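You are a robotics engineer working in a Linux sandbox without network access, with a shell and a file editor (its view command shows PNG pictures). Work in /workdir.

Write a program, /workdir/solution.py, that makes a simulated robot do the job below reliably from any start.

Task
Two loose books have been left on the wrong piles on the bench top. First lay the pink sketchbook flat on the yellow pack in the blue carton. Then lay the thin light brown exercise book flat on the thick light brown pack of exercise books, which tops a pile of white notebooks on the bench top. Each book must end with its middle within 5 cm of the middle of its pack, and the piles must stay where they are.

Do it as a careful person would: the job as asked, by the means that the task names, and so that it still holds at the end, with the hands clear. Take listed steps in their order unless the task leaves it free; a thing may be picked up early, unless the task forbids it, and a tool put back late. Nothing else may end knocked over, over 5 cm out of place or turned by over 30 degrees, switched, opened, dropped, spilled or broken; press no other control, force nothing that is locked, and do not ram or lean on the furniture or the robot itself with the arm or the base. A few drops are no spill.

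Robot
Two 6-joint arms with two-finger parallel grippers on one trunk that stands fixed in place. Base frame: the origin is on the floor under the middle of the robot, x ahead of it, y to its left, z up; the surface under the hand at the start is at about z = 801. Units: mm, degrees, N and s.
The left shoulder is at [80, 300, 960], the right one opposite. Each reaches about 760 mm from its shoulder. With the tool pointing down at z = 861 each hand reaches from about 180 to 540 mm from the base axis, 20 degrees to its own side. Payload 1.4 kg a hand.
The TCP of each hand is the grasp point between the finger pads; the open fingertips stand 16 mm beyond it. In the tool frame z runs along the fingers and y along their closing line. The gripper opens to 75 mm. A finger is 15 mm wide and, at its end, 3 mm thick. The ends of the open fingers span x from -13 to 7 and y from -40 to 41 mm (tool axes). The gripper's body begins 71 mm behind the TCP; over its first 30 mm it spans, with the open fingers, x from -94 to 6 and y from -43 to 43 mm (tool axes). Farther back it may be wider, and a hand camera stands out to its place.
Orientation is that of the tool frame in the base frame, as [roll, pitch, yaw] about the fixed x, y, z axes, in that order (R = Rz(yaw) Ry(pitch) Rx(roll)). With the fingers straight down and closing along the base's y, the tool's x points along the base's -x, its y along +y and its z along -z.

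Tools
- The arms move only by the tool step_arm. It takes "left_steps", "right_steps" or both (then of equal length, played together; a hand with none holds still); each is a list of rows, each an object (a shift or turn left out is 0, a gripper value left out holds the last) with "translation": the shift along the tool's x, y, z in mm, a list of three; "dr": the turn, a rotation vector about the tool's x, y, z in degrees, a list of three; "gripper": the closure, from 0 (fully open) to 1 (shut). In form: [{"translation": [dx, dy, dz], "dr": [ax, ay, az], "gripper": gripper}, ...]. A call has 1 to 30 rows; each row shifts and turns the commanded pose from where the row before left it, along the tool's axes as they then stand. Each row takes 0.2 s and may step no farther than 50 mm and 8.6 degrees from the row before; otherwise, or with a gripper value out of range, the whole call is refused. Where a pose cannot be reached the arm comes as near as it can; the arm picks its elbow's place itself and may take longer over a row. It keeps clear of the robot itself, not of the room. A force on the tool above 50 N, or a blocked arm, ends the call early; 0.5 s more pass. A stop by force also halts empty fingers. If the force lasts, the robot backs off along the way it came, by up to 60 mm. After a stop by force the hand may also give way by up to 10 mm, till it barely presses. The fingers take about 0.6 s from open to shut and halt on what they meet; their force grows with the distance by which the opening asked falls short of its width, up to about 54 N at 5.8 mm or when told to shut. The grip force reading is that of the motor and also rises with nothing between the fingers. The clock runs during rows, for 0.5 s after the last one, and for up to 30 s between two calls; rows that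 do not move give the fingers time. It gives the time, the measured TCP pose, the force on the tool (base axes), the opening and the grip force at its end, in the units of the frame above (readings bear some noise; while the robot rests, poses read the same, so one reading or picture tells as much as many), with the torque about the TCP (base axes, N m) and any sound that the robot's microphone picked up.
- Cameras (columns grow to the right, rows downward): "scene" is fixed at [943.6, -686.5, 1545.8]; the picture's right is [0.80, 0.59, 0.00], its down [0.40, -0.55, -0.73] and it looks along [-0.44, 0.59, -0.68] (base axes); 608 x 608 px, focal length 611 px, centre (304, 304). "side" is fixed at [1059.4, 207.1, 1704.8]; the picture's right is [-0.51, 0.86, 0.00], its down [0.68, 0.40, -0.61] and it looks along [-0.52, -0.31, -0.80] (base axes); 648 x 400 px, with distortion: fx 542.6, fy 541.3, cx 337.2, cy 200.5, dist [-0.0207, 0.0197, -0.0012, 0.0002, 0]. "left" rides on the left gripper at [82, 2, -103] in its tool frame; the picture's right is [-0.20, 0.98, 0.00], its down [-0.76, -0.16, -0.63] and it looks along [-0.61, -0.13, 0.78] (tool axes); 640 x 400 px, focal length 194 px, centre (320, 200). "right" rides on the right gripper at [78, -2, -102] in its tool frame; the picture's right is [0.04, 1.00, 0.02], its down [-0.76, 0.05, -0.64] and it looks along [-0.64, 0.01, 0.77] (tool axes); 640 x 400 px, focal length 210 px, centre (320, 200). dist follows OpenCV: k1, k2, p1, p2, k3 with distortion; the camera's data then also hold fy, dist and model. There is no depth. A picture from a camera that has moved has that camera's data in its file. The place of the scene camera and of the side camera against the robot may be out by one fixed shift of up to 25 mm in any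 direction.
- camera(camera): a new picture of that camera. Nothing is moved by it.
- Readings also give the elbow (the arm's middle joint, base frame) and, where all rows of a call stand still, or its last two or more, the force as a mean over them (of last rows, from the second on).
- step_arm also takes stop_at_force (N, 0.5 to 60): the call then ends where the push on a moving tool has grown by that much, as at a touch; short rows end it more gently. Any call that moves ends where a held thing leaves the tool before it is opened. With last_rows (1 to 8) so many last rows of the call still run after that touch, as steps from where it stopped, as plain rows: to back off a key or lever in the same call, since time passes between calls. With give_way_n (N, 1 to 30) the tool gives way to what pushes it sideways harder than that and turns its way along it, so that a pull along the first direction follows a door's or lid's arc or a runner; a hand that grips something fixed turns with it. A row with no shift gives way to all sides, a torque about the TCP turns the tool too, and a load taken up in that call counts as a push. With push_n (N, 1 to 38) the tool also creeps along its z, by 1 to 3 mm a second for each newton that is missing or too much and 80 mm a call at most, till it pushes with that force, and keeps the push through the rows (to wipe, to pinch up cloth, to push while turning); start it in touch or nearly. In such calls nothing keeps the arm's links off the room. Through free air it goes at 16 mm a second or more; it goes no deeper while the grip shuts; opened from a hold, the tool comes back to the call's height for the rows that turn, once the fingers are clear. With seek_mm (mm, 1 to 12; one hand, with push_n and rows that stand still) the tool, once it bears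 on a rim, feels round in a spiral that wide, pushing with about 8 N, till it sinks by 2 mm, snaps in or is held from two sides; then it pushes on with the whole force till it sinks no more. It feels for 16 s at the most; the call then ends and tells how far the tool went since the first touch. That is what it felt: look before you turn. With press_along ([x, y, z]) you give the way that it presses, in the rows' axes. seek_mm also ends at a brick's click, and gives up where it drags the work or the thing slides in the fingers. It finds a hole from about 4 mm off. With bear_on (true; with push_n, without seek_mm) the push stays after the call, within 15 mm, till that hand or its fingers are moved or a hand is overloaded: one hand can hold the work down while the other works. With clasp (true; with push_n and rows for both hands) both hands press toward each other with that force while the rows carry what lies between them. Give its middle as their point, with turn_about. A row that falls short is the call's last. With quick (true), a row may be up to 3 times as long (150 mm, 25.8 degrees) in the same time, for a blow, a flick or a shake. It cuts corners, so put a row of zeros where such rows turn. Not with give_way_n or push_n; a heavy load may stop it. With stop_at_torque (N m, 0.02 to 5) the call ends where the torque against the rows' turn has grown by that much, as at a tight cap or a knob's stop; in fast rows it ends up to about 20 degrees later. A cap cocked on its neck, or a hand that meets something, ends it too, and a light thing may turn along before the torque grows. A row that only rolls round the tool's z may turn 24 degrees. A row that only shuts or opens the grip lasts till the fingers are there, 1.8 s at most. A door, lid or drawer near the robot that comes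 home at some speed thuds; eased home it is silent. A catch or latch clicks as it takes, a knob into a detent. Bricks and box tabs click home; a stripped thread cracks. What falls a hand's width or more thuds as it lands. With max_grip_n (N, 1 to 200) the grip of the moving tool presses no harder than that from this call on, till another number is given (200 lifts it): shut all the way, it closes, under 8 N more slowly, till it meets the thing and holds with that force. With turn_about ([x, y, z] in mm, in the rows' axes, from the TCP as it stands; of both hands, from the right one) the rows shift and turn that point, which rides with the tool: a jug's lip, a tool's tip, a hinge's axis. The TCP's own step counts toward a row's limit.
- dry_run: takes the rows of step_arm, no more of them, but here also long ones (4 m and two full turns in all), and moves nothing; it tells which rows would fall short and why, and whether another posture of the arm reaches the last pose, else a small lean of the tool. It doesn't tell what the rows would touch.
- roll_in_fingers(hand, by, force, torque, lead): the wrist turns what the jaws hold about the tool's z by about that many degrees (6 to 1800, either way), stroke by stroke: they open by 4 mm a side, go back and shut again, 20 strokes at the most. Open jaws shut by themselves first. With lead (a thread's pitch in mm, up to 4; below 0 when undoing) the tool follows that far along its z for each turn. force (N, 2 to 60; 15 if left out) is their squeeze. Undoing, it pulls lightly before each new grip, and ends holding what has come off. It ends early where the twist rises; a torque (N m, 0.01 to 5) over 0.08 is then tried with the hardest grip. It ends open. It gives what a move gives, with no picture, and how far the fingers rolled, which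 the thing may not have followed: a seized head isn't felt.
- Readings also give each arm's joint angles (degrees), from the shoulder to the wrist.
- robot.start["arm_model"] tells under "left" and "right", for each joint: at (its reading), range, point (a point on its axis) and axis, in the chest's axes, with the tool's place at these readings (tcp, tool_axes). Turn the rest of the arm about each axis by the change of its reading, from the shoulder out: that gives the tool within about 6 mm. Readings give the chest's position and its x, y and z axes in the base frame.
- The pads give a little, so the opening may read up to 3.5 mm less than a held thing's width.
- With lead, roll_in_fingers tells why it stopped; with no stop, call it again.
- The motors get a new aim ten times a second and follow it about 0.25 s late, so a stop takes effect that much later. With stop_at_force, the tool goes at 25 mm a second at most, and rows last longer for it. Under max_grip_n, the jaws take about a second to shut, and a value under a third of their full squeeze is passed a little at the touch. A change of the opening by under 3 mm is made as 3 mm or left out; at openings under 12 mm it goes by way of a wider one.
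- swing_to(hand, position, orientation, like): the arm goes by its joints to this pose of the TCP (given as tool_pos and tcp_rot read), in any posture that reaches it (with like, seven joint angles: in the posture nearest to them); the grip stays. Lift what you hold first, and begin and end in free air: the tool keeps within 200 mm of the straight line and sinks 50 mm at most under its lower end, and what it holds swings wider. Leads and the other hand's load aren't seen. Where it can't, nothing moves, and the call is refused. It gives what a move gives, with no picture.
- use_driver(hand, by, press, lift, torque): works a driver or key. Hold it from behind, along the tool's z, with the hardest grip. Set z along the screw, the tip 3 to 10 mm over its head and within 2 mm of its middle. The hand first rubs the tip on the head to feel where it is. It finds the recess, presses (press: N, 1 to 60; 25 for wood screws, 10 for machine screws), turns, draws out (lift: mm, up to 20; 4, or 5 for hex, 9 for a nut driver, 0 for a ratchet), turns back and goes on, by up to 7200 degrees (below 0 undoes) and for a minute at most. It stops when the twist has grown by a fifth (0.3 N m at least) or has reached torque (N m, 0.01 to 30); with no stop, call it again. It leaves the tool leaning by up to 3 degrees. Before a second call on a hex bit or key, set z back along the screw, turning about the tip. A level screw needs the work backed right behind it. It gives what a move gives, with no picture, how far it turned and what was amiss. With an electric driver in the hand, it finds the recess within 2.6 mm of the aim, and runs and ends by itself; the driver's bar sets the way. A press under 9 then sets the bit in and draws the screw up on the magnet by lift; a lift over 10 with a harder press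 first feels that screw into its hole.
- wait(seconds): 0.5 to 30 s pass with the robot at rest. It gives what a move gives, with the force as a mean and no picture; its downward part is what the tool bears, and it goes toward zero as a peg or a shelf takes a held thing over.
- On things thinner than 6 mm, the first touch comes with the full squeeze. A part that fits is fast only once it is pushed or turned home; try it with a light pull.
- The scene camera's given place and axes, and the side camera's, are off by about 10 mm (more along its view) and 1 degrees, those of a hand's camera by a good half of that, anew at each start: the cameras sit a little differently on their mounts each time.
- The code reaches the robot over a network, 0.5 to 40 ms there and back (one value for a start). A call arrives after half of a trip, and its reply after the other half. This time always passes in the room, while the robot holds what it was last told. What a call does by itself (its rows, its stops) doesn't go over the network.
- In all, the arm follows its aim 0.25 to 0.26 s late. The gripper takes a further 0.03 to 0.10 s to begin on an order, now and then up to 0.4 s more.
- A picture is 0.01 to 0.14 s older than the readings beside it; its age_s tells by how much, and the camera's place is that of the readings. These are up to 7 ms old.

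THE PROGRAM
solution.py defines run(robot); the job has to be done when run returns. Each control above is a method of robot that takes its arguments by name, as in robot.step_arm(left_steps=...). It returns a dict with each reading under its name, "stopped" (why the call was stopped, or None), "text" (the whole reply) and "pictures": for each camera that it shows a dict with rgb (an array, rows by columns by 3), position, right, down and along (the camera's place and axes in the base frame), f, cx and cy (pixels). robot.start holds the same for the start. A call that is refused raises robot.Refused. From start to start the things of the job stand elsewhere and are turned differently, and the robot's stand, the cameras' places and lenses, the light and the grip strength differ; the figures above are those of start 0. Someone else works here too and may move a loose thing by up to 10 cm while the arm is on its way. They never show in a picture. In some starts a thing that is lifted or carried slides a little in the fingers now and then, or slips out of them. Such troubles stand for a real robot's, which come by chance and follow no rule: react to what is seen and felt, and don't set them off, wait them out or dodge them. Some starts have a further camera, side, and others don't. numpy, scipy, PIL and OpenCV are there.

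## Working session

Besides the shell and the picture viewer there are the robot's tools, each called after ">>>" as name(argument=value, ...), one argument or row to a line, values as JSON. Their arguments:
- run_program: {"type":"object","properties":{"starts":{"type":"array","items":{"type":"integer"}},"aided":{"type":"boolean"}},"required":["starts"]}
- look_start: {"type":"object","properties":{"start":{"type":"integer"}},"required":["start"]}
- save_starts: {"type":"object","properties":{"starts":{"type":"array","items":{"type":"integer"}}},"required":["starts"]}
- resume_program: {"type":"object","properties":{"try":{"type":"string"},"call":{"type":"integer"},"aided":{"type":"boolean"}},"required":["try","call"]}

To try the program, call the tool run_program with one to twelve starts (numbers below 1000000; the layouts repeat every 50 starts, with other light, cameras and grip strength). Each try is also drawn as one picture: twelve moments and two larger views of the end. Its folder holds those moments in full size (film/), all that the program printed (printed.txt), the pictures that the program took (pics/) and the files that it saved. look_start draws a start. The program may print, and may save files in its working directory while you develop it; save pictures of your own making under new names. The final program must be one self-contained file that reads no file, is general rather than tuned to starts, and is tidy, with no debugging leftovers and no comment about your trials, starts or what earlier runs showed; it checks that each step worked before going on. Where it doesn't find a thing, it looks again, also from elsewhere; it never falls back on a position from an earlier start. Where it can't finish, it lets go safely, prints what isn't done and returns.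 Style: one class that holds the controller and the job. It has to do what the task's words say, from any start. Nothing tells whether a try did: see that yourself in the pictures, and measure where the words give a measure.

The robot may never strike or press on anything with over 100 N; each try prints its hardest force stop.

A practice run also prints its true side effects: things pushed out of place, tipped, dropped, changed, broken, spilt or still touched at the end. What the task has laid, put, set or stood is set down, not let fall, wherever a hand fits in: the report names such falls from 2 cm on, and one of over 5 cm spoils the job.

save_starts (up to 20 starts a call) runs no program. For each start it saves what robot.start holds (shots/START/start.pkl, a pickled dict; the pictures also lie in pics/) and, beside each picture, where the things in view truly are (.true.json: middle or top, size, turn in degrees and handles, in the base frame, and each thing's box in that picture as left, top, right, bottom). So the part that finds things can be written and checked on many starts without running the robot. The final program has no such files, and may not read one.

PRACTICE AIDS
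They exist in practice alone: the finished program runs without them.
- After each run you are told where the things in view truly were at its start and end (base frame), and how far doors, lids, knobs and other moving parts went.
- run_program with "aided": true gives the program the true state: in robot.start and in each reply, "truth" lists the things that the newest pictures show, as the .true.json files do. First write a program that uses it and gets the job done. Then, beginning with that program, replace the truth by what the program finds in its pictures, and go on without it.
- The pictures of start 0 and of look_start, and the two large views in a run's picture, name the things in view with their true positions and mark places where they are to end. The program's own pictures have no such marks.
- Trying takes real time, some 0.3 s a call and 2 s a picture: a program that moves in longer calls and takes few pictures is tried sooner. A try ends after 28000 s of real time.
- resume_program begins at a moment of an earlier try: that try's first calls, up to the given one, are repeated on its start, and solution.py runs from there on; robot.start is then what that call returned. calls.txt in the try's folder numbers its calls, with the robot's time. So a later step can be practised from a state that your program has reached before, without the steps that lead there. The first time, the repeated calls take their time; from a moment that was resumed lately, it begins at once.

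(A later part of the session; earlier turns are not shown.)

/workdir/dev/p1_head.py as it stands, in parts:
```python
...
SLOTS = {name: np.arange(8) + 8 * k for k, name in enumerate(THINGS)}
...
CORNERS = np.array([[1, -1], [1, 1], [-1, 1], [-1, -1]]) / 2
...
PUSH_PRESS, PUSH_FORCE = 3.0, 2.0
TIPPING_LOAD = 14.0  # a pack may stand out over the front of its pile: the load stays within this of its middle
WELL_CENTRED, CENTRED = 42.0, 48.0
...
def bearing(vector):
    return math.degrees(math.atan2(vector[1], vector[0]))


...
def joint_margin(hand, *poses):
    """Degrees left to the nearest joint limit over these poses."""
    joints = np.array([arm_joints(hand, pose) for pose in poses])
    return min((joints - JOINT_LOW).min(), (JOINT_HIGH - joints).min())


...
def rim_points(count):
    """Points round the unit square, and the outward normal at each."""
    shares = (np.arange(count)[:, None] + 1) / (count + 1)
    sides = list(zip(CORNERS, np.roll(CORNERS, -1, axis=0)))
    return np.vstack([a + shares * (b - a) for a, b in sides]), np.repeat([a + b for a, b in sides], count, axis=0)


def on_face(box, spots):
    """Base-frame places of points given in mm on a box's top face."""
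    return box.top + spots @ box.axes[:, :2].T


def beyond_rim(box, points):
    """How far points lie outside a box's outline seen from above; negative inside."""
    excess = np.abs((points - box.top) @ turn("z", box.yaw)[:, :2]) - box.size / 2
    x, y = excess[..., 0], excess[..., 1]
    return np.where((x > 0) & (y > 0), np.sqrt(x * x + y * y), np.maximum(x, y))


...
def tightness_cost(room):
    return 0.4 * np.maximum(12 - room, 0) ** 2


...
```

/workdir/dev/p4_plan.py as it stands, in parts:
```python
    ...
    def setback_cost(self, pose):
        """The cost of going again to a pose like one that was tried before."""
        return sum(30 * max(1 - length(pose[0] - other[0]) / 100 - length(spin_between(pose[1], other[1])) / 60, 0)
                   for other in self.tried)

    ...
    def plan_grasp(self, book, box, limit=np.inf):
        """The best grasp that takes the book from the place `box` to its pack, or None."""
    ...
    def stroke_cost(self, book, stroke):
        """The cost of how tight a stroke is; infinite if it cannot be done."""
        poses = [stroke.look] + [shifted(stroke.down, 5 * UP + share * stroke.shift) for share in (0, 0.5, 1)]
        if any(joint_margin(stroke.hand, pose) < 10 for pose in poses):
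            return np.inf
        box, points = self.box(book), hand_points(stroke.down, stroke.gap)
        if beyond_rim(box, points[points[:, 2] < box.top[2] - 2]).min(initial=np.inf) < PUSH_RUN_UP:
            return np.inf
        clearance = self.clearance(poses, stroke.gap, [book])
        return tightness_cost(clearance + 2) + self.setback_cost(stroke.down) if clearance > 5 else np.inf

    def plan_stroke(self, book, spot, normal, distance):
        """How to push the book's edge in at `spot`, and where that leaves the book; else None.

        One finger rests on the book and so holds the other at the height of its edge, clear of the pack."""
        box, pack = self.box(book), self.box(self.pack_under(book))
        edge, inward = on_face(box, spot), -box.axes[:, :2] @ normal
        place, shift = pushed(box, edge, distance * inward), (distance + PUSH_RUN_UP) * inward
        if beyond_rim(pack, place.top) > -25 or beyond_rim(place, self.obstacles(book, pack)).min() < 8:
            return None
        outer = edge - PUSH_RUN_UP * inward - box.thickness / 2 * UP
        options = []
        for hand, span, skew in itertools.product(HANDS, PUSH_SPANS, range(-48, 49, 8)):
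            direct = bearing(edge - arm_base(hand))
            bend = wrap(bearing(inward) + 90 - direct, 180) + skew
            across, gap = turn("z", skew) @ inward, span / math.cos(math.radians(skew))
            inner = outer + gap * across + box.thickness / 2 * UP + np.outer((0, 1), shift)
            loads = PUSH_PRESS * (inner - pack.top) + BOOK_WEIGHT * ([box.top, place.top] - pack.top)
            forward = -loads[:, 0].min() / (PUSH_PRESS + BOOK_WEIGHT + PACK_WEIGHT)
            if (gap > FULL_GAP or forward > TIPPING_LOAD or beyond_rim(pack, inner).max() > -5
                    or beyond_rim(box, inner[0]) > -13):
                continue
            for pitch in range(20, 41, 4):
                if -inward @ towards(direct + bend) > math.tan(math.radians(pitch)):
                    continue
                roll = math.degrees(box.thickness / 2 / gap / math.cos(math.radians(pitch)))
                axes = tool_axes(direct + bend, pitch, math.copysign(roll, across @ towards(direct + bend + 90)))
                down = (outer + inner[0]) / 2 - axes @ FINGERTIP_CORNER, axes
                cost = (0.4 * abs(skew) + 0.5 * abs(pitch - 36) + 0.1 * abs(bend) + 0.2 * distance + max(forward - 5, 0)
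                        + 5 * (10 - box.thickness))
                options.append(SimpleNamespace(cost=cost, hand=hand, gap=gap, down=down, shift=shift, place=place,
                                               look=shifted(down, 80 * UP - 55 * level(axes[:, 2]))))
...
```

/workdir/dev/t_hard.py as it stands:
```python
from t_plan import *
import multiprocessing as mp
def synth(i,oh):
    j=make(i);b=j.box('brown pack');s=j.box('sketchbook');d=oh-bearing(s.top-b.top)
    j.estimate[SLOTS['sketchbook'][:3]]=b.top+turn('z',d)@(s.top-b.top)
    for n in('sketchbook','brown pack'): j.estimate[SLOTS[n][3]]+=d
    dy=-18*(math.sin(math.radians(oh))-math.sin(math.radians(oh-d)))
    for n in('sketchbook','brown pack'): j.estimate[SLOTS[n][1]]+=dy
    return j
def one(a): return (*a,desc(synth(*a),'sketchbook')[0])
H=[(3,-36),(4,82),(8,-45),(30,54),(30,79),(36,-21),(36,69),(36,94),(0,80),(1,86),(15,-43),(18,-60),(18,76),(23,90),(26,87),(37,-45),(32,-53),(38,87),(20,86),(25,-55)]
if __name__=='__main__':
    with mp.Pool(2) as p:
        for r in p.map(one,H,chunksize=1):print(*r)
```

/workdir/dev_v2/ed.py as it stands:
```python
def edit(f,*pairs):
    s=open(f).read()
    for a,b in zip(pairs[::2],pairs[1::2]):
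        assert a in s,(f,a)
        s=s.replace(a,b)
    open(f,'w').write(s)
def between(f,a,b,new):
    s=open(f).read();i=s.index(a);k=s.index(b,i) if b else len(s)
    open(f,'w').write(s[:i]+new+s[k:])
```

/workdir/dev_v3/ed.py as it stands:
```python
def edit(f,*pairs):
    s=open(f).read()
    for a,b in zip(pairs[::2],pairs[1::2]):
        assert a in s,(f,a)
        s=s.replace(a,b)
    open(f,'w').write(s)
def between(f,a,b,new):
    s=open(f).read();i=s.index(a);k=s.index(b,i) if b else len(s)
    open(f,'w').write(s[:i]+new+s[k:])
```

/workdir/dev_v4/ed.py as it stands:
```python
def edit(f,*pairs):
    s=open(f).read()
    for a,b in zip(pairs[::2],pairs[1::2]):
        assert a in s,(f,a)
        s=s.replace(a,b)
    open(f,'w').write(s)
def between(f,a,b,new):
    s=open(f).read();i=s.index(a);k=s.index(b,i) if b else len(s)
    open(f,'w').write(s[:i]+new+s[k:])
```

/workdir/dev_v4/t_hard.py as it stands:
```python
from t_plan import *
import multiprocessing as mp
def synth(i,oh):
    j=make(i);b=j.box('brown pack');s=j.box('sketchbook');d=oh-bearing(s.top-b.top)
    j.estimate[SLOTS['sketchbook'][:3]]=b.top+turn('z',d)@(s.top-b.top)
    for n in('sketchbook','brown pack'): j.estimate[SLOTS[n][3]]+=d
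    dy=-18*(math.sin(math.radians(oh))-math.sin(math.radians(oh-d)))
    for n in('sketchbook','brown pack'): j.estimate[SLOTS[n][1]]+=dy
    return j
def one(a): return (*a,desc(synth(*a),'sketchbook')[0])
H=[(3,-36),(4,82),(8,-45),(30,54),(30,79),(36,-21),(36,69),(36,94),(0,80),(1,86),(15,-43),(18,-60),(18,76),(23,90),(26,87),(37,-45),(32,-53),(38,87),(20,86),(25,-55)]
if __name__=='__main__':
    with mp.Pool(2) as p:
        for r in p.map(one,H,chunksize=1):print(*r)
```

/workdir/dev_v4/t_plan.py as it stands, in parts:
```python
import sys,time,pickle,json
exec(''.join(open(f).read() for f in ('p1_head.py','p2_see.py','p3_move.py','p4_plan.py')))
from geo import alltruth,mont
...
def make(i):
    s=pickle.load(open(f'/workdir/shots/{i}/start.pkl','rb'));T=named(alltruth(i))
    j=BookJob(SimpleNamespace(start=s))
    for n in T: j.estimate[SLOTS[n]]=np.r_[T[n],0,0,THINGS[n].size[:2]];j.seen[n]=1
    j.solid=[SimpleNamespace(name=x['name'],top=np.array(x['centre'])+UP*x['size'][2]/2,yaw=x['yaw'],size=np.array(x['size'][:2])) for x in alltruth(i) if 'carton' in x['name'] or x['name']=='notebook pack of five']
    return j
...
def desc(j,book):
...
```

>>> run_program(
  starts=[203,226,239,200,215,208,213,204],
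  aided=true,
)

```text
start 203: the program ran to its end; ended at 170 s after 103 calls; force stops 0; side effects: none; picture: runs/021_start203/film.png
truly, at the start (base frame, mm): sketchbook middle [631.0, 31.0, 919.0], turned -157.0 degrees; small notebook pack of five middle [552.0, 260.0, 937.0], turned -88.0 degrees; exercise book middle [635.0, -281.0, 907.0], turned -88.0 degrees; exercise book pack of six middle [657.0, -7.0, 894.0], turned -157.0 degrees; small notebook pack of five middle [552.0, 260.0, 903.0], turned -89.0 degrees; small notebook pack of five middle [555.0, 260.0, 865.0], turned -88.0 degrees; display carton middle [551.0, 262.0, 857.0], turned -88.0 degrees; small notebook pack of five middle [550.0, 259.0, 827.0], turned 89.0 degrees; small notebook pack of five middle [680.0, -279.0, 889.0], turned -88.0 degrees; notebook pack of five middle [700.0, -278.0, 857.0], turned -88.0 degrees; notebook pack of five middle [700.0, -278.0, 822.0], turned -88.0 degrees; rubber stamp middle [646.0, -569.0, 843.0], turned -43.0 degrees; bench basket pull handle middle [622.0, 459.0, 1030.0], turned to -0.0 degrees (shut 0.0, open 140.0); bench basket front left wheel middle [732.0, 315.0, 835.0], turned to 0.0 degrees (shut 0.0, open 360.0); notebook pack of five middle [692.0, 14.0, 857.0], turned 5.0 degrees; notebook pack of five middle [692.0, 14.0, 822.0], turned 5.0 degrees
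truly, at the end (base frame, mm): sketchbook middle [521.0, 260.0, 956.0], turned -131.0 degrees; small notebook pack of five middle [552.0, 260.0, 937.0], turned -88.0 degrees; exercise book middle [642.0, -11.0, 917.0], turned -68.0 degrees; exercise book pack of six middle [657.0, -7.0, 894.0], turned -157.0 degrees
truly, parts that move: bench basket pull handle turns from 0 (shut) to 140 (open) degrees: -0 at the start, -0 to -0 on the way, -0 at the end; bench basket front left wheel turns from 0 (shut) to 360 (open) degrees: 0 at the start, 0 to 0 on the way, 0 at the end; bench basket front handle turns from 0 (shut) to 92 (open) degrees: -0 at the start, -0 to -0 on the way, -0 at the end; scanner power switch turns from -9 (shut) to 9 (open) degrees: 9 at the start, 9 to 9 on the way, 9 at the end
push:sk push:sk pinch:sk lay:sk pinch:ex lay:ex [30, 17]

start 226: the program ran to its end; ended at 161 s after 107 calls; force stops 0; side effects: none; picture: runs/021_start226/film.png
truly, at the start (base frame, mm): sketchbook middle [624.0, 163.0, 924.0], turned -154.0 degrees; small notebook pack of five middle [531.0, 400.0, 943.0], turned -89.0 degrees; exercise book middle [621.0, -141.0, 913.0], turned -87.0 degrees; exercise book pack of six middle [652.0, 126.0, 900.0], turned -154.0 degrees; small notebook pack of five middle [531.0, 400.0, 909.0], turned -91.0 degrees; display carton middle [528.0, 400.0, 863.0], turned -87.0 degrees; small notebook pack of five middle [533.0, 400.0, 871.0], turned -90.0 degrees; small notebook pack of five middle [533.0, 400.0, 833.0], turned 89.0 degrees; rubber stamp middle [651.0, -377.0, 849.0], turned -37.0 degrees; small notebook pack of five middle [666.0, -138.0, 895.0], turned -87.0 degrees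; notebook pack of five middle [686.0, -137.0, 862.0], turned -87.0 degrees; notebook pack of five middle [686.0, -137.0, 827.0], turned -87.0 degrees; notebook pack of five middle [683.0, 148.0, 862.0], turned 5.0 degrees; notebook pack of five middle [683.0, 148.0, 827.0], turned 5.0 degrees; ink pad middle [721.0, -592.0, 818.0], turned -144.0 degrees; bench basket front left wheel middle [708.0, 457.0, 841.0], turned to 0.0 degrees (shut 0.0, open 360.0)
truly, at the end (base frame, mm): sketchbook middle [504.0, 398.0, 962.0], turned -140.0 degrees; small notebook pack of five middle [531.0, 400.0, 942.0], turned -89.0 degrees; exercise book middle [639.0, 127.0, 923.0], turned -77.0 degrees; exercise book pack of six middle [652.0, 126.0, 900.0], turned -154.0 degrees; small notebook pack of five middle [531.0, 400.0, 909.0], turned -91.0 degrees; small notebook pack of five middle [533.0, 400.0, 871.0], turned -90.0 degrees; display carton middle [528.0, 400.0, 863.0], turned -87.0 degrees; small notebook pack of five middle [533.0, 400.0, 833.0], turned 89.0 degrees
truly, parts that move: bench basket front left wheel turns from 0 (shut) to 360 (open) degrees: 0 at the start, 0 to 0 on the way, 0 at the end; bench basket pull handle turns from 0 (shut) to 140 (open) degrees: -0 at the start, -0 to -0 on the way, -0 at the end; bench basket front handle turns from 0 (shut) to 92 (open) degrees: -0 at the start, -0 to -0 on the way, -0 at the end
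push:sk push:sk pinch:sk lay:sk pinch:ex lay:ex [25, 13]

start 239: the program ran to its end; ended at 163 s after 112 calls; force stops 0; side effects: none; picture: runs/021_start239/film.png
truly, at the start (base frame, mm): sketchbook middle [594.0, -37.0, 908.0], turned -147.0 degrees; small notebook pack of five middle [536.0, 211.0, 926.0], turned 77.0 degrees; exercise book middle [543.0, -341.0, 896.0], turned -97.0 degrees; exercise book pack of six middle [626.0, -70.0, 883.0], turned -147.0 degrees; small notebook pack of five middle [587.0, -346.0, 878.0], turned -97.0 degrees; notebook pack of five middle [607.0, -349.0, 846.0], turned -97.0 degrees; notebook pack of five middle [607.0, -349.0, 811.0], turned -97.0 degrees; small notebook pack of five middle [533.0, 212.0, 854.0], turned 77.0 degrees; small notebook pack of five middle [536.0, 211.0, 892.0], turned 76.0 degrees; display carton middle [543.0, 208.0, 845.0], turned -97.0 degrees; small notebook pack of five middle [540.0, 202.0, 816.0], turned -98.0 degrees; rubber stamp middle [554.0, -592.0, 832.0], turned -45.0 degrees; notebook pack of five middle [647.0, -57.0, 846.0], turned 9.0 degrees; notebook pack of five middle [647.0, -57.0, 811.0], turned 9.0 degrees; bench basket pull handle middle [643.0, 392.0, 1019.0], turned to -0.0 degrees (shut 0.0, open 140.0); marker pen middle [692.0, -582.0, 802.0], turned -49.0 degrees
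truly, at the end (base frame, mm): sketchbook middle [533.0, 199.0, 945.0], turned -62.0 degrees; small notebook pack of five middle [536.0, 211.0, 926.0], turned 77.0 degrees; exercise book middle [612.0, -79.0, 906.0], turned -77.0 degrees; exercise book pack of six middle [626.0, -70.0, 883.0], turned -147.0 degrees
truly, parts that move: bench basket pull handle turns from 0 (shut) to 140 (open) degrees: -0 at the start, -0 to -0 on the way, -0 at the end; bench basket front handle turns from 0 (shut) to 92 (open) degrees: -0 at the start, -0 to -0 on the way, -0 at the end; bench basket front left wheel turns from 0 (shut) to 360 (open) degrees: 0 at the start, 0 to 0 on the way, 0 at the end
push:sk push:sk pinch:sk lay:sk pinch:ex lay:ex [15, 16]

start 200: the program ran to its end; ended at 200 s after 122 calls; force stops 0; side effects: none; picture: runs/021_start200/film.png
truly, at the start (base frame, mm): sketchbook middle [675.0, -92.0, 916.0], turned -164.0 degrees; small notebook pack of five middle [613.0, 156.0, 934.0], turned -89.0 degrees; exercise book middle [663.0, -374.0, 904.0], turned -90.0 degrees; exercise book pack of six middle [696.0, -133.0, 891.0], turned -164.0 degrees; display carton middle [598.0, 171.0, 854.0], turned -90.0 degrees; small notebook pack of five middle [606.0, 172.0, 824.0], turned 87.0 degrees; small notebook pack of five middle [613.0, 156.0, 900.0], turned -90.0 degrees; small notebook pack of five middle [616.0, 156.0, 862.0], turned -89.0 degrees; bench basket pull handle middle [676.0, 366.0, 1027.0], turned to -0.0 degrees (shut 0.0, open 140.0); small notebook pack of five middle [708.0, -374.0, 886.0], turned -90.0 degrees; notebook pack of five middle [728.0, -374.0, 854.0], turned -90.0 degrees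; notebook pack of five middle [728.0, -374.0, 819.0], turned -90.0 degrees; notebook pack of five middle [727.0, -104.0, 854.0], turned -2.0 degrees; notebook pack of five middle [727.0, -104.0, 819.0], turned -2.0 degrees; bench basket front left wheel middle [780.0, 218.0, 832.0], turned to 0.0 degrees (shut 0.0, open 360.0); bench basket front right wheel middle [781.0, 514.0, 832.0], turned to 0.0 degrees (shut 0.0, open 360.0)
truly, at the end (base frame, mm): sketchbook middle [583.0, 155.0, 953.0], turned -134.0 degrees; small notebook pack of five middle [613.0, 156.0, 934.0], turned -89.0 degrees; exercise book middle [679.0, -137.0, 914.0], turned -80.0 degrees; exercise book pack of six middle [697.0, -134.0, 891.0], turned -164.0 degrees
truly, parts that move: bench basket pull handle turns from 0 (shut) to 140 (open) degrees: -0 at the start, -0 to -0 on the way, -0 at the end; bench basket front left wheel turns from 0 (shut) to 360 (open) degrees: 0 at the start, 0 to 0 on the way, 0 at the end; bench basket front right wheel turns from 0 (shut) to 360 (open) degrees: 0 at the start, 0 to 0 on the way, 0 at the end; bench basket front handle turns from 0 (shut) to 92 (open) degrees: -0 at the start, -0 to -0 on the way, -0 at the end; scanner power switch turns from -9 (shut) to 9 (open) degrees: 9 at the start, 9 to 9 on the way, 9 at the end
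push:sk push:sk push:sk pinch:sk lay:sk pinch:ex lay:ex [27, 20]

start 215: the program ran to its end; ended at 163 s after 108 calls; force stops 0; side effects: none; picture: runs/021_start215/film.png
truly, at the start (base frame, mm): sketchbook middle [678.0, -115.0, 913.0], turned -169.0 degrees; small notebook pack of five middle [625.0, 115.0, 931.0], turned -93.0 degrees; exercise book middle [662.0, -425.0, 901.0], turned -91.0 degrees; exercise book pack of six middle [695.0, -157.0, 889.0], turned -169.0 degrees; display carton middle [609.0, 121.0, 852.0], turned -91.0 degrees; small notebook pack of five middle [610.0, 121.0, 821.0], turned 91.0 degrees; small notebook pack of five middle [625.0, 115.0, 897.0], turned -94.0 degrees; small notebook pack of five middle [628.0, 114.0, 859.0], turned -93.0 degrees; bench basket pull handle middle [691.0, 315.0, 1024.0], turned to -0.0 degrees (shut 0.0, open 140.0); small notebook pack of five middle [707.0, -426.0, 884.0], turned -91.0 degrees; notebook pack of five middle [727.0, -426.0, 851.0], turned -91.0 degrees; notebook pack of five middle [727.0, -426.0, 816.0], turned -91.0 degrees; notebook pack of five middle [723.0, -140.0, 851.0], turned 8.0 degrees; notebook pack of five middle [723.0, -140.0, 816.0], turned 8.0 degrees; bench basket front left wheel middle [792.0, 164.0, 830.0], turned to 0.0 degrees (shut 0.0, open 360.0); bench basket front right wheel middle [799.0, 460.0, 830.0], turned to 0.0 degrees (shut 0.0, open 360.0)
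truly, at the end (base frame, mm): sketchbook middle [626.0, 102.0, 951.0], turned -119.0 degrees; small notebook pack of five middle [625.0, 115.0, 931.0], turned -93.0 degrees; exercise book middle [681.0, -161.0, 911.0], turned -81.0 degrees; exercise book pack of six middle [697.0, -157.0, 889.0], turned -168.0 degrees
truly, parts that move: bench basket pull handle turns from 0 (shut) to 140 (open) degrees: -0 at the start, -0 to -0 on the way, -0 at the end; bench basket front left wheel turns from 0 (shut) to 360 (open) degrees: 0 at the start, 0 to 0 on the way, 0 at the end; bench basket front right wheel turns from 0 (shut) to 360 (open) degrees: 0 at the start, 0 to 0 on the way, 0 at the end; bench basket front handle turns from 0 (shut) to 92 (open) degrees: -0 at the start, -0 to -0 on the way, -0 at the end; scanner power switch turns from -9 (shut) to 9 (open) degrees: 9 at the start, 9 to 9 on the way, 9 at the end
push:sk push:sk pinch:sk lay:sk pinch:ex lay:ex [13, 18]

start 208: the program ran to its end; ended at 122 s after 90 calls; force stops 0; side effects: none; picture: runs/021_start208/film.png
truly, at the start (base frame, mm): sketchbook middle [663.0, -34.0, 910.0], turned -179.0 degrees; small notebook pack of five middle [539.0, 196.0, 928.0], turned -84.0 degrees; exercise book middle [637.0, -339.0, 898.0], turned -88.0 degrees; exercise book pack of six middle [673.0, -78.0, 885.0], turned -179.0 degrees; small notebook pack of five middle [539.0, 196.0, 894.0], turned -86.0 degrees; small notebook pack of five middle [542.0, 196.0, 856.0], turned -85.0 degrees; small notebook pack of five middle [542.0, 204.0, 818.0], turned 93.0 degrees; display carton middle [556.0, 204.0, 847.0], turned -88.0 degrees; small notebook pack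 of five middle [682.0, -338.0, 880.0], turned -88.0 degrees; notebook pack of five middle [702.0, -337.0, 848.0], turned -88.0 degrees; notebook pack of five middle [702.0, -337.0, 813.0], turned -88.0 degrees; bench basket pull handle middle [627.0, 401.0, 1021.0], turned to -0.0 degrees (shut 0.0, open 140.0); notebook pack of five middle [694.0, -57.0, 848.0], turned 2.0 degrees; notebook pack of five middle [694.0, -57.0, 813.0], turned 2.0 degrees; rubber stamp middle [638.0, -608.0, 834.0], turned -70.0 degrees; bench basket front left wheel middle [736.0, 256.0, 826.0], turned to 0.0 degrees (shut 0.0, open 360.0)
truly, at the end (base frame, mm): sketchbook middle [541.0, 182.0, 947.0], turned -123.0 degrees; small notebook pack of five middle [539.0, 196.0, 928.0], turned -84.0 degrees; exercise book middle [656.0, -74.0, 908.0], turned -88.0 degrees; exercise book pack of six middle [673.0, -78.0, 885.0], turned -179.0 degrees
truly, parts that move: bench basket pull handle turns from 0 (shut) to 140 (open) degrees: -0 at the start, -0 to -0 on the way, -0 at the end; bench basket front left wheel turns from 0 (shut) to 360 (open) degrees: 0 at the start, 0 to 0 on the way, 0 at the end; bench basket front handle turns from 0 (shut) to 92 (open) degrees: -0 at the start, -0 to -0 on the way, -0 at the end; scanner power switch turns from -9 (shut) to 9 (open) degrees: 9 at the start, 9 to 9 on the way, 9 at the end
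push:sk pinch:sk lay:sk pinch:ex lay:ex [13, 17]

start 213: the program ran to its end; ended at 167 s after 114 calls; force stops 0; side effects: none; picture: runs/021_start213/film.png
truly, at the start (base frame, mm): sketchbook middle [634.0, 114.0, 912.0], turned 0.0 degrees; small notebook pack of five middle [505.0, 414.0, 930.0], turned -92.0 degrees; exercise book middle [631.0, -119.0, 900.0], turned -85.0 degrees; exercise book pack of six middle [625.0, 159.0, 887.0], turned 0.0 degrees; small notebook pack of five middle [505.0, 414.0, 896.0], turned -93.0 degrees; small notebook pack of five middle [508.0, 414.0, 858.0], turned -92.0 degrees; display carton middle [515.0, 418.0, 850.0], turned -85.0 degrees; small notebook pack of five middle [510.0, 422.0, 820.0], turned 95.0 degrees; notebook pack of five middle [661.0, 155.0, 850.0], turned 4.0 degrees; notebook pack of five middle [661.0, 155.0, 815.0], turned 4.0 degrees; rubber stamp middle [669.0, -384.0, 836.0], turned -80.0 degrees; small notebook pack of five middle [676.0, -114.0, 882.0], turned -85.0 degrees; notebook pack of five middle [695.0, -113.0, 850.0], turned -85.0 degrees; notebook pack of five middle [695.0, -113.0, 815.0], turned -85.0 degrees; bench basket front left wheel middle [691.0, 482.0, 828.0], turned to 0.0 degrees (shut 0.0, open 360.0); marker pen middle [813.0, -416.0, 807.0], turned -46.0 degrees
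truly, at the end (base frame, mm): sketchbook middle [505.0, 399.0, 950.0], turned 45.0 degrees; small notebook pack of five middle [505.0, 414.0, 930.0], turned -92.0 degrees; exercise book middle [604.0, 165.0, 910.0], turned -83.0 degrees; exercise book pack of six middle [625.0, 159.0, 887.0], turned 0.0 degrees; small notebook pack of five middle [505.0, 414.0, 896.0], turned -93.0 degrees; small notebook pack of five middle [508.0, 414.0, 858.0], turned -92.0 degrees; display carton middle [515.0, 418.0, 850.0], turned -85.0 degrees; small notebook pack of five middle [510.0, 422.0, 820.0], turned 95.0 degrees
truly, parts that move: bench basket front left wheel turns from 0 (shut) to 360 (open) degrees: 0 at the start, 0 to 0 on the way, 0 at the end; bench basket pull handle turns from 0 (shut) to 140 (open) degrees: -0 at the start, -0 to -0 on the way, -0 at the end; bench basket front handle turns from 0 (shut) to 92 (open) degrees: -0 at the start, -0 to -0 on the way, -0 at the end
push:sk push:sk pinch:sk lay:sk pinch:ex lay:ex [14, 21]

start 204: the program ran to its end; ended at 48 s after 34 calls; force stops 0; side effects: none; picture: runs/021_start204/film.png
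truly, at the start (base frame, mm): sketchbook middle [665.0, 64.0, 905.0], turned -35.0 degrees; small notebook pack of five middle [601.0, 344.0, 923.0], turned -98.0 degrees; exercise book middle [639.0, -197.0, 893.0], turned -93.0 degrees; exercise book pack of six middle [684.0, 106.0, 880.0], turned -35.0 degrees; small notebook pack of five middle [601.0, 344.0, 889.0], turned -99.0 degrees; small notebook pack of five middle [604.0, 344.0, 851.0], turned -98.0 degrees; display carton middle [600.0, 350.0, 844.0], turned -93.0 degrees; small notebook pack of five middle [684.0, -199.0, 875.0], turned -93.0 degrees; small notebook pack of five middle [605.0, 351.0, 813.0], turned 78.0 degrees; notebook pack of five middle [704.0, -200.0, 843.0], turned -93.0 degrees; notebook pack of five middle [704.0, -200.0, 808.0], turned -93.0 degrees; rubber stamp middle [686.0, -470.0, 829.0], turned -113.0 degrees; marker pen middle [782.0, -414.0, 799.0], turned -122.0 degrees
truly, at the end (base frame, mm): sketchbook middle [731.0, 139.0, 905.0], turned -42.0 degrees; small notebook pack of five middle [601.0, 344.0, 923.0], turned -98.0 degrees; exercise book middle [639.0, -197.0, 893.0], turned -93.0 degrees; exercise book pack of six middle [684.0, 106.0, 880.0], turned -35.0 degrees
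push:sk [None, None]
```

```bash
cd /workdir/dev; cat > t_two.py <<'E'
from t_hard import *
def strokes(j,book='sketchbook'):
    box=j.box(book)
    S=[(share,distance,j.plan_stroke(book, (normal / 2 + share * normal[::-1]) * box.size, normal, distance))
                   for normal in rim_points(1)[1] for share in (-0.41, -0.3, -0.15, 0, 0.15, 0.3, 0.41)
                   for distance in (25, 40, 55, 75, 95)]
    return [s for s in S if s[2]]
def case(a):
    if a=='204':
        j=make(4);j.estimate[SLOTS['sketchbook'][[0,1,3]]]=731,139,-42
    elif a=='162':
        j=make(12);j.estimate[SLOTS['sketchbook'][[0,1,3]]]=693,-48,-3
    else: j=synth(*a)
    return j
def two(a):
    j=case(a);o=[f'{a} {desc(j,"sketchbook")[0]}']
    for sh,d,s in strokes(j):
        j.estimate[SLOTS['sketchbook'][:4]]=*s.place.top,s.place.yaw
        r=desc(j,'sketchbook')[0]
        o.append(f'   {s.hand[0]}{bearing(s.shift):.0f} {sh}/{d} {r}' if 'NONE' not in r else '')
    return '\n'.join(x for x in o if x)+f'  ({len(o)-1} strokes)'
if __name__=='__main__':
  with mp.Pool(2) as p:print(*p.map(two,['204','162',(30,54),(4,50),(36,94),(36,20),(36,45),(36,-45)],chunksize=1),sep='\n')
E
time python3 t_two.py | sed 's/([0-9]*[a-z]*)//g'
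```

```text
204 NONE 1.7s  (10 strokes)
162 NONE 0.4s  (0 strokes)
(30, 54) NONE 2.9s
   l-47 -0.41/25 [-1>73 r 128/40 sk-8 p24 r-8] 47 l+ [56 79] hd-0 lv10 p10 lay-0/6 o23  3s  (22 strokes)
(4, 50) [-1>67 r 129/25 sk-8 p28 r-5] 48 l+ [59 73] hd-6 lv-1 p10 lay-16/6 o26  4s
   l-51 -0.3/25 [-1>73 r 125/55 sk-16 p32 r-11] 48 l+ [50 79] hd-6 lv4 p10 lay-6/6 o25  4s
   l-51 -0.3/40 [-1>78 r 122/55 sk-8 p28 r-10] 55 l- [58 76] hd13 lv44 p10 lay13/6 o26  4s
   l-51 -0.15/25 [-1>71 r 127/55 sk-16 p28 r-11] 44 l+ [56 79] hd-5 lv10 p10 lay-5/6 o22  3s
   l-51 -0.15/40 [-1>92 r 125/75 sk-16 p28 r-15] 61 l- [56 76] hd20 lv56 p10 lay20/6 o29  3s
   l-51 -0.15/55 [-1>98 r 124/75 sk-16 p28 r-15] 67 l+ [56 79] hd-12 lv10 p31 lay-2/6 o22  2s
   l-51 0/25 [-1>83 r 129/55 sk-16 p28 r-11] 56 l- [58 76] hd18 lv44 p10 lay18/6 o26  3s
   l-51 0/40 [-1>99 r 129/75 sk-24 p24 r-15] 56 l- [58 76] hd14 lv44 p10 lay14/6 o26  2s
   l-51 0.15/25 [-1>84 r 132/55 sk-16 p24 r-11] 49 l+ [53 81] hd-9 lv-12 p10 lay-9/6 o22  3s
   r-51 0.3/25 [-1>81 r 134/55 sk-16 p24 r-11] 46 l+ [53 81] hd-8 lv-12 p10 lay-8/6 o22  3s
   r-51 0.41/25 [-1>79 r 135/55 sk-16 p24 r-11] 44 l+ [53 81] hd-7 lv-12 p10 lay-7/6 o22  3s
   r129 -0.41/25 48 l+ [59 73] hd-6 lv-1 p10 lay-16/6 o26  0s
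   r129 -0.41/40 44 l+ [56 79] hd1 lv10 p10 lay1/6 o23  0s
   r129 -0.41/55 48 l+ [50 79] hd-2 lv4 p10 lay-12/6 o26  0s  (27 strokes)
(36, 94) NONE 1.4s  (5 strokes)
(36, 20) NONE 1.4s  (2 strokes)
(36, 45) NONE 0.9s  (3 strokes)
(36, -45) NONE 1.0s  (3 strokes)
real	1m6.072s
user	2m4.881s
sys	0m0.129s
```

```bash
cd /workdir/dev && cat > t_map.py <<'E'
from t_two import *
def gap(a,b): return min(beyond_rim(a,on_face(b,np.vstack([CORNERS,rim_points(20)[0]])*b.size)).min(),beyond_rim(b,on_face(a,CORNERS*a.size)).min())
def ok(j):
    if j.plan_grasp('sketchbook',j.box('sketchbook')):return 'g'
    for sh,d,s in sorted(strokes(j),key=lambda s:s[2].place.top[0]):
        if j.plan_grasp('sketchbook',s.place):return 'p'
    return 'X'
def row(i):
    o=''
    for oh in range(-70,111,10):
        j=synth(i,oh);s,e,y=map(j.box,('sketchbook','exercise book','yellow pack'))
        o+='.' if gap(s,e)<28 or gap(s,y)<22 else ok(j)
    return f"{i:2d} {o} {make(i).box('brown pack').top[:2]}"
if __name__=='__main__':
  with mp.Pool(2) as p:print(*p.map(row,list(map(int,sys.argv[1:])) or [4,29,20,22,1,15,0,19,18,30,36,37,6,14,10,8],chunksize=1),sep='\n')
E
time python3 t_map.py
```

```text
 4 ggpXpppppppppp.ppgg [684. 106.]
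29 gpppppppppppppppggg [684. -10.]
20 ggppppppppppppppggg [689. -16.]
22 ggppppppppppppppggg [690.  14.]
 1 ggppXppppXpppppppgg [694. -46.]
15 ggppXppppppppppppgg [ 695. -157.]
 0 p...XppppXppppppggg [ 696. -133.]
19 gpppppppppppppppggg [701. -21.]
18 gppXpppppppppppgggg [708.  16.]
30 gppXpppppXpppXXppgg [713.  85.]
36 g....XXXXXpXXXXXXpg [782. -25.]
37 gpppppppppppppppggg [674.  76.]
 6 pppppppppppppppgggg [666. 125.]
14 gpppppppppppppppggg [652. 171.]
10 gpppppppppppppppggg [642. 200.]
 8 ggppppppppppppppggg [673. -78.]
real	4m17.956s
user	7m58.334s
sys	0m0.469s
```

```bash
cd /workdir/dev && cat > t_relax.py <<'E'
import sys,re
import t_plan,t_map,t_two
from t_map import *
SRC=''.join(open(f).read() for f in ('p1_head.py','p2_see.py','p3_move.py','p4_plan.py'))
V={'base':[],
 'margin':[('joint_margin(stroke.hand, pose) < 10','joint_margin(stroke.hand, pose) < 3')],
 'pitch':[('range(20, 41, 4)','range(8, 41, 4)')],
 'hook':[('> math.tan(math.radians(pitch)):','> 2*math.tan(math.radians(pitch)):')],
 'skew':[('range(-48, 49, 8)','range(-56, 57, 8)')],
 'inner':[('beyond_rim(pack, inner).max() > -5','beyond_rim(pack, inner).max() > 10')],
 'tip':[('TIPPING_LOAD = 14.0','TIPPING_LOAD = 24.0')],
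 'stay':[('beyond_rim(pack, place.top) > -25','beyond_rim(pack, place.top) > -12')],
}
V['mp']=V['margin']+V['pitch'];V['all']=sum(list(V.values())[:-1],[])
C=['204','162',(4,-40),(1,-30),(1,20),(15,-30),(0,-30),(0,20),(18,-40),(30,-40),(30,20),(30,60),(30,70),(36,-20),(36,0),(36,20),(36,50),(36,70),(36,90)]
def var(v):
    s=SRC
    for a,b in V[v]:
        assert a in s,a
        s=s.replace(a,b)
    exec(s,vars(t_plan))
    return f'{v:7s}'+''.join(ok(case(c)) for c in C)
with mp.Pool(2) as p:print(*p.map(var,sys.argv[1:] or list(V),chunksize=1),sep='\n')
E
time python3 t_relax.py
```

```text
base   XXXXXXXXXXXXXXXXXXX
margin XXXpppXXpXXXXXpXXXX
pitch  XXXXXXXXXXXXXXpXXXp
hook   XXXXXXXXXXXXXXXXXXX
skew   XXXXXXXXXXXXXXXXXXX
inner  XXXXXXXXXXXXXXXXXXX
tip    XXXXXXXXXXXXXXXXXXX
stay   XpXXXXXXXXXXXXXXXXX
mp     XXXpppXXpXXXXXpXXXp
all    XpXpppXXpXXXXXpXXXp
real	5m10.694s
user	9m16.312s
sys	0m0.437s
```

```bash
cd /workdir/dev && python3 - <<'E'
from ed import *
edit('p4_plan.py','''        if any(joint_margin(stroke.hand, pose) < 10 for pose in poses):
            return np.inf
''','''        margin = joint_margin(stroke.hand, *poses)
        if margin < 3:
            return np.inf
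''','''        return tightness_cost(clearance + 2) + self.setback_cost(stroke.down) if clearance > 5 else np.inf
''','''        if clearance < 5:
            return np.inf
        return tightness_cost(clearance + 2) + 8 * max(10 - margin, 0) + self.setback_cost(stroke.down)
''')
between('t_relax.py',"V={","C=[","""V={'base':[],
 'clear':[('if clearance < 5:','if clearance < 2:')],
 'bite':[('BITE = 24.0','BITE = 17.0'),('insets > 10','insets > 7')],
 'head':[('< 75]','< 100]'),('bend < 60','bend < 85')],
 'inbox':[('beyond_rim(box, inner[0]) > -13','beyond_rim(box, inner[0]) > -7')],
 'span':[('(42.0, 64.0), 13.0','(28.0, 42.0, 64.0), 8.0')],
 'steep':[('range(20, 41, 4)','range(12, 57, 4)')],
}
V['all']=sum(list(V.values()),[])
""")
edit('t_relax.py',"C=['204','162',(4,-40),(1,-30),(1,20),(15,-30),(0,-30),(0,20),(18,-40),(30,-40),(30,20),(30,60),(30,70),(36,-20),(36,0),(36,20),(36,50),(36,70),(36,90)]","C=['204',(4,-40),(0,-30),(0,20),(30,-40),(30,20),(30,60),(30,70),(36,-20),(36,20),(36,50),(36,70),(36,90)]")
E
time python3 t_relax.py
```

```text
base   XXXXXXXXXXXXX
clear  XXXXXXXXXXXXX
bite   XpXpXpXXXXXXg
head   XXXXXXXXXXXXX
inbox  XXXXXXXXXXXXX
span   XXXXXXXpXXXXX
steep  XXXXXXXXXXXXX
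all    XpXpXpXpXXXXg
real	3m54.053s
user	6m35.627s
sys	0m0.244s
```

```bash
cd /workdir/dev && sed -i "s/\['204','162',(30,54),(4,50),(36,94),(36,20),(36,45),(36,-45)\]/[(4,-40),(0,20),(30,20),(0,-30),(30,-40),(30,60),(30,70),(36,90)]/" t_two.py && time python3 t_two.py | sed 's/([0-9]*[a-z]*)//g' | awk '/^\(/{n=0} n++<4'
```

```text
(4, -40) NONE 3.6s
   r129 0.41/25 [-1>140 l -54/55 sk-40 p36 r-6] 97 l- [-52 -83] hd9 lv-96 p10 lay39/12 o16  5s
   r129 0.41/40 [-1>164 l -56/55 sk-24 p36 r-3] 135 r+ [-51 -87] hd20 lv-95 p17 lay20/6 o34  4s
   r129 0.41/55 [-1>144 l -59/75 sk-16 p36 r-0] 114 r+ [-51 -79] hd21 lv-87 p17 lay31/6 o23  4s
(0, 20) NONE 7.4s  (19 strokes)
(30, 20) NONE 5.9s  (18 strokes)
(0, -30) NONE 2.7s  (16 strokes)
(30, -40) NONE 2.8s  (13 strokes)
(30, 60) NONE 3.6s  (22 strokes)
(30, 70) NONE 3.8s
   l-31 0.15/25 [-1>131 l -119/95 sk24 p24 r6] 44 r+ [59 73] hd27 lv-1 p10 lay77/6 o0  4s
   r-31 0.3/25 [-1>91 l -117/95 sk24 p24 r6] 44 r+ [56 79] hd39 lv10 p10 lay79/6 o0  4s  (19 strokes)
(36, 90) NONE 2.4s
   l-101 -0.41/25 [-1>110 l -97/55 sk0 p20 r6] 76 r+ [52 83] hd19 lv-60 p10 lay39/12 o3  4s
   l-101 -0.41/40 [-1>110 l -95/40 sk0 p20 r5] 82 r+ [52 83] hd20 lv-60 p10 lay40/12 o2  4s
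   l-101 -0.41/55 [-1>120 l -93/25 sk-8 p20 r3] 91 r+ [52 83] hd20 lv-60 p17 lay40/12 o1  4s
real	3m13.327s
user	5m57.604s
sys	0m0.173s
```

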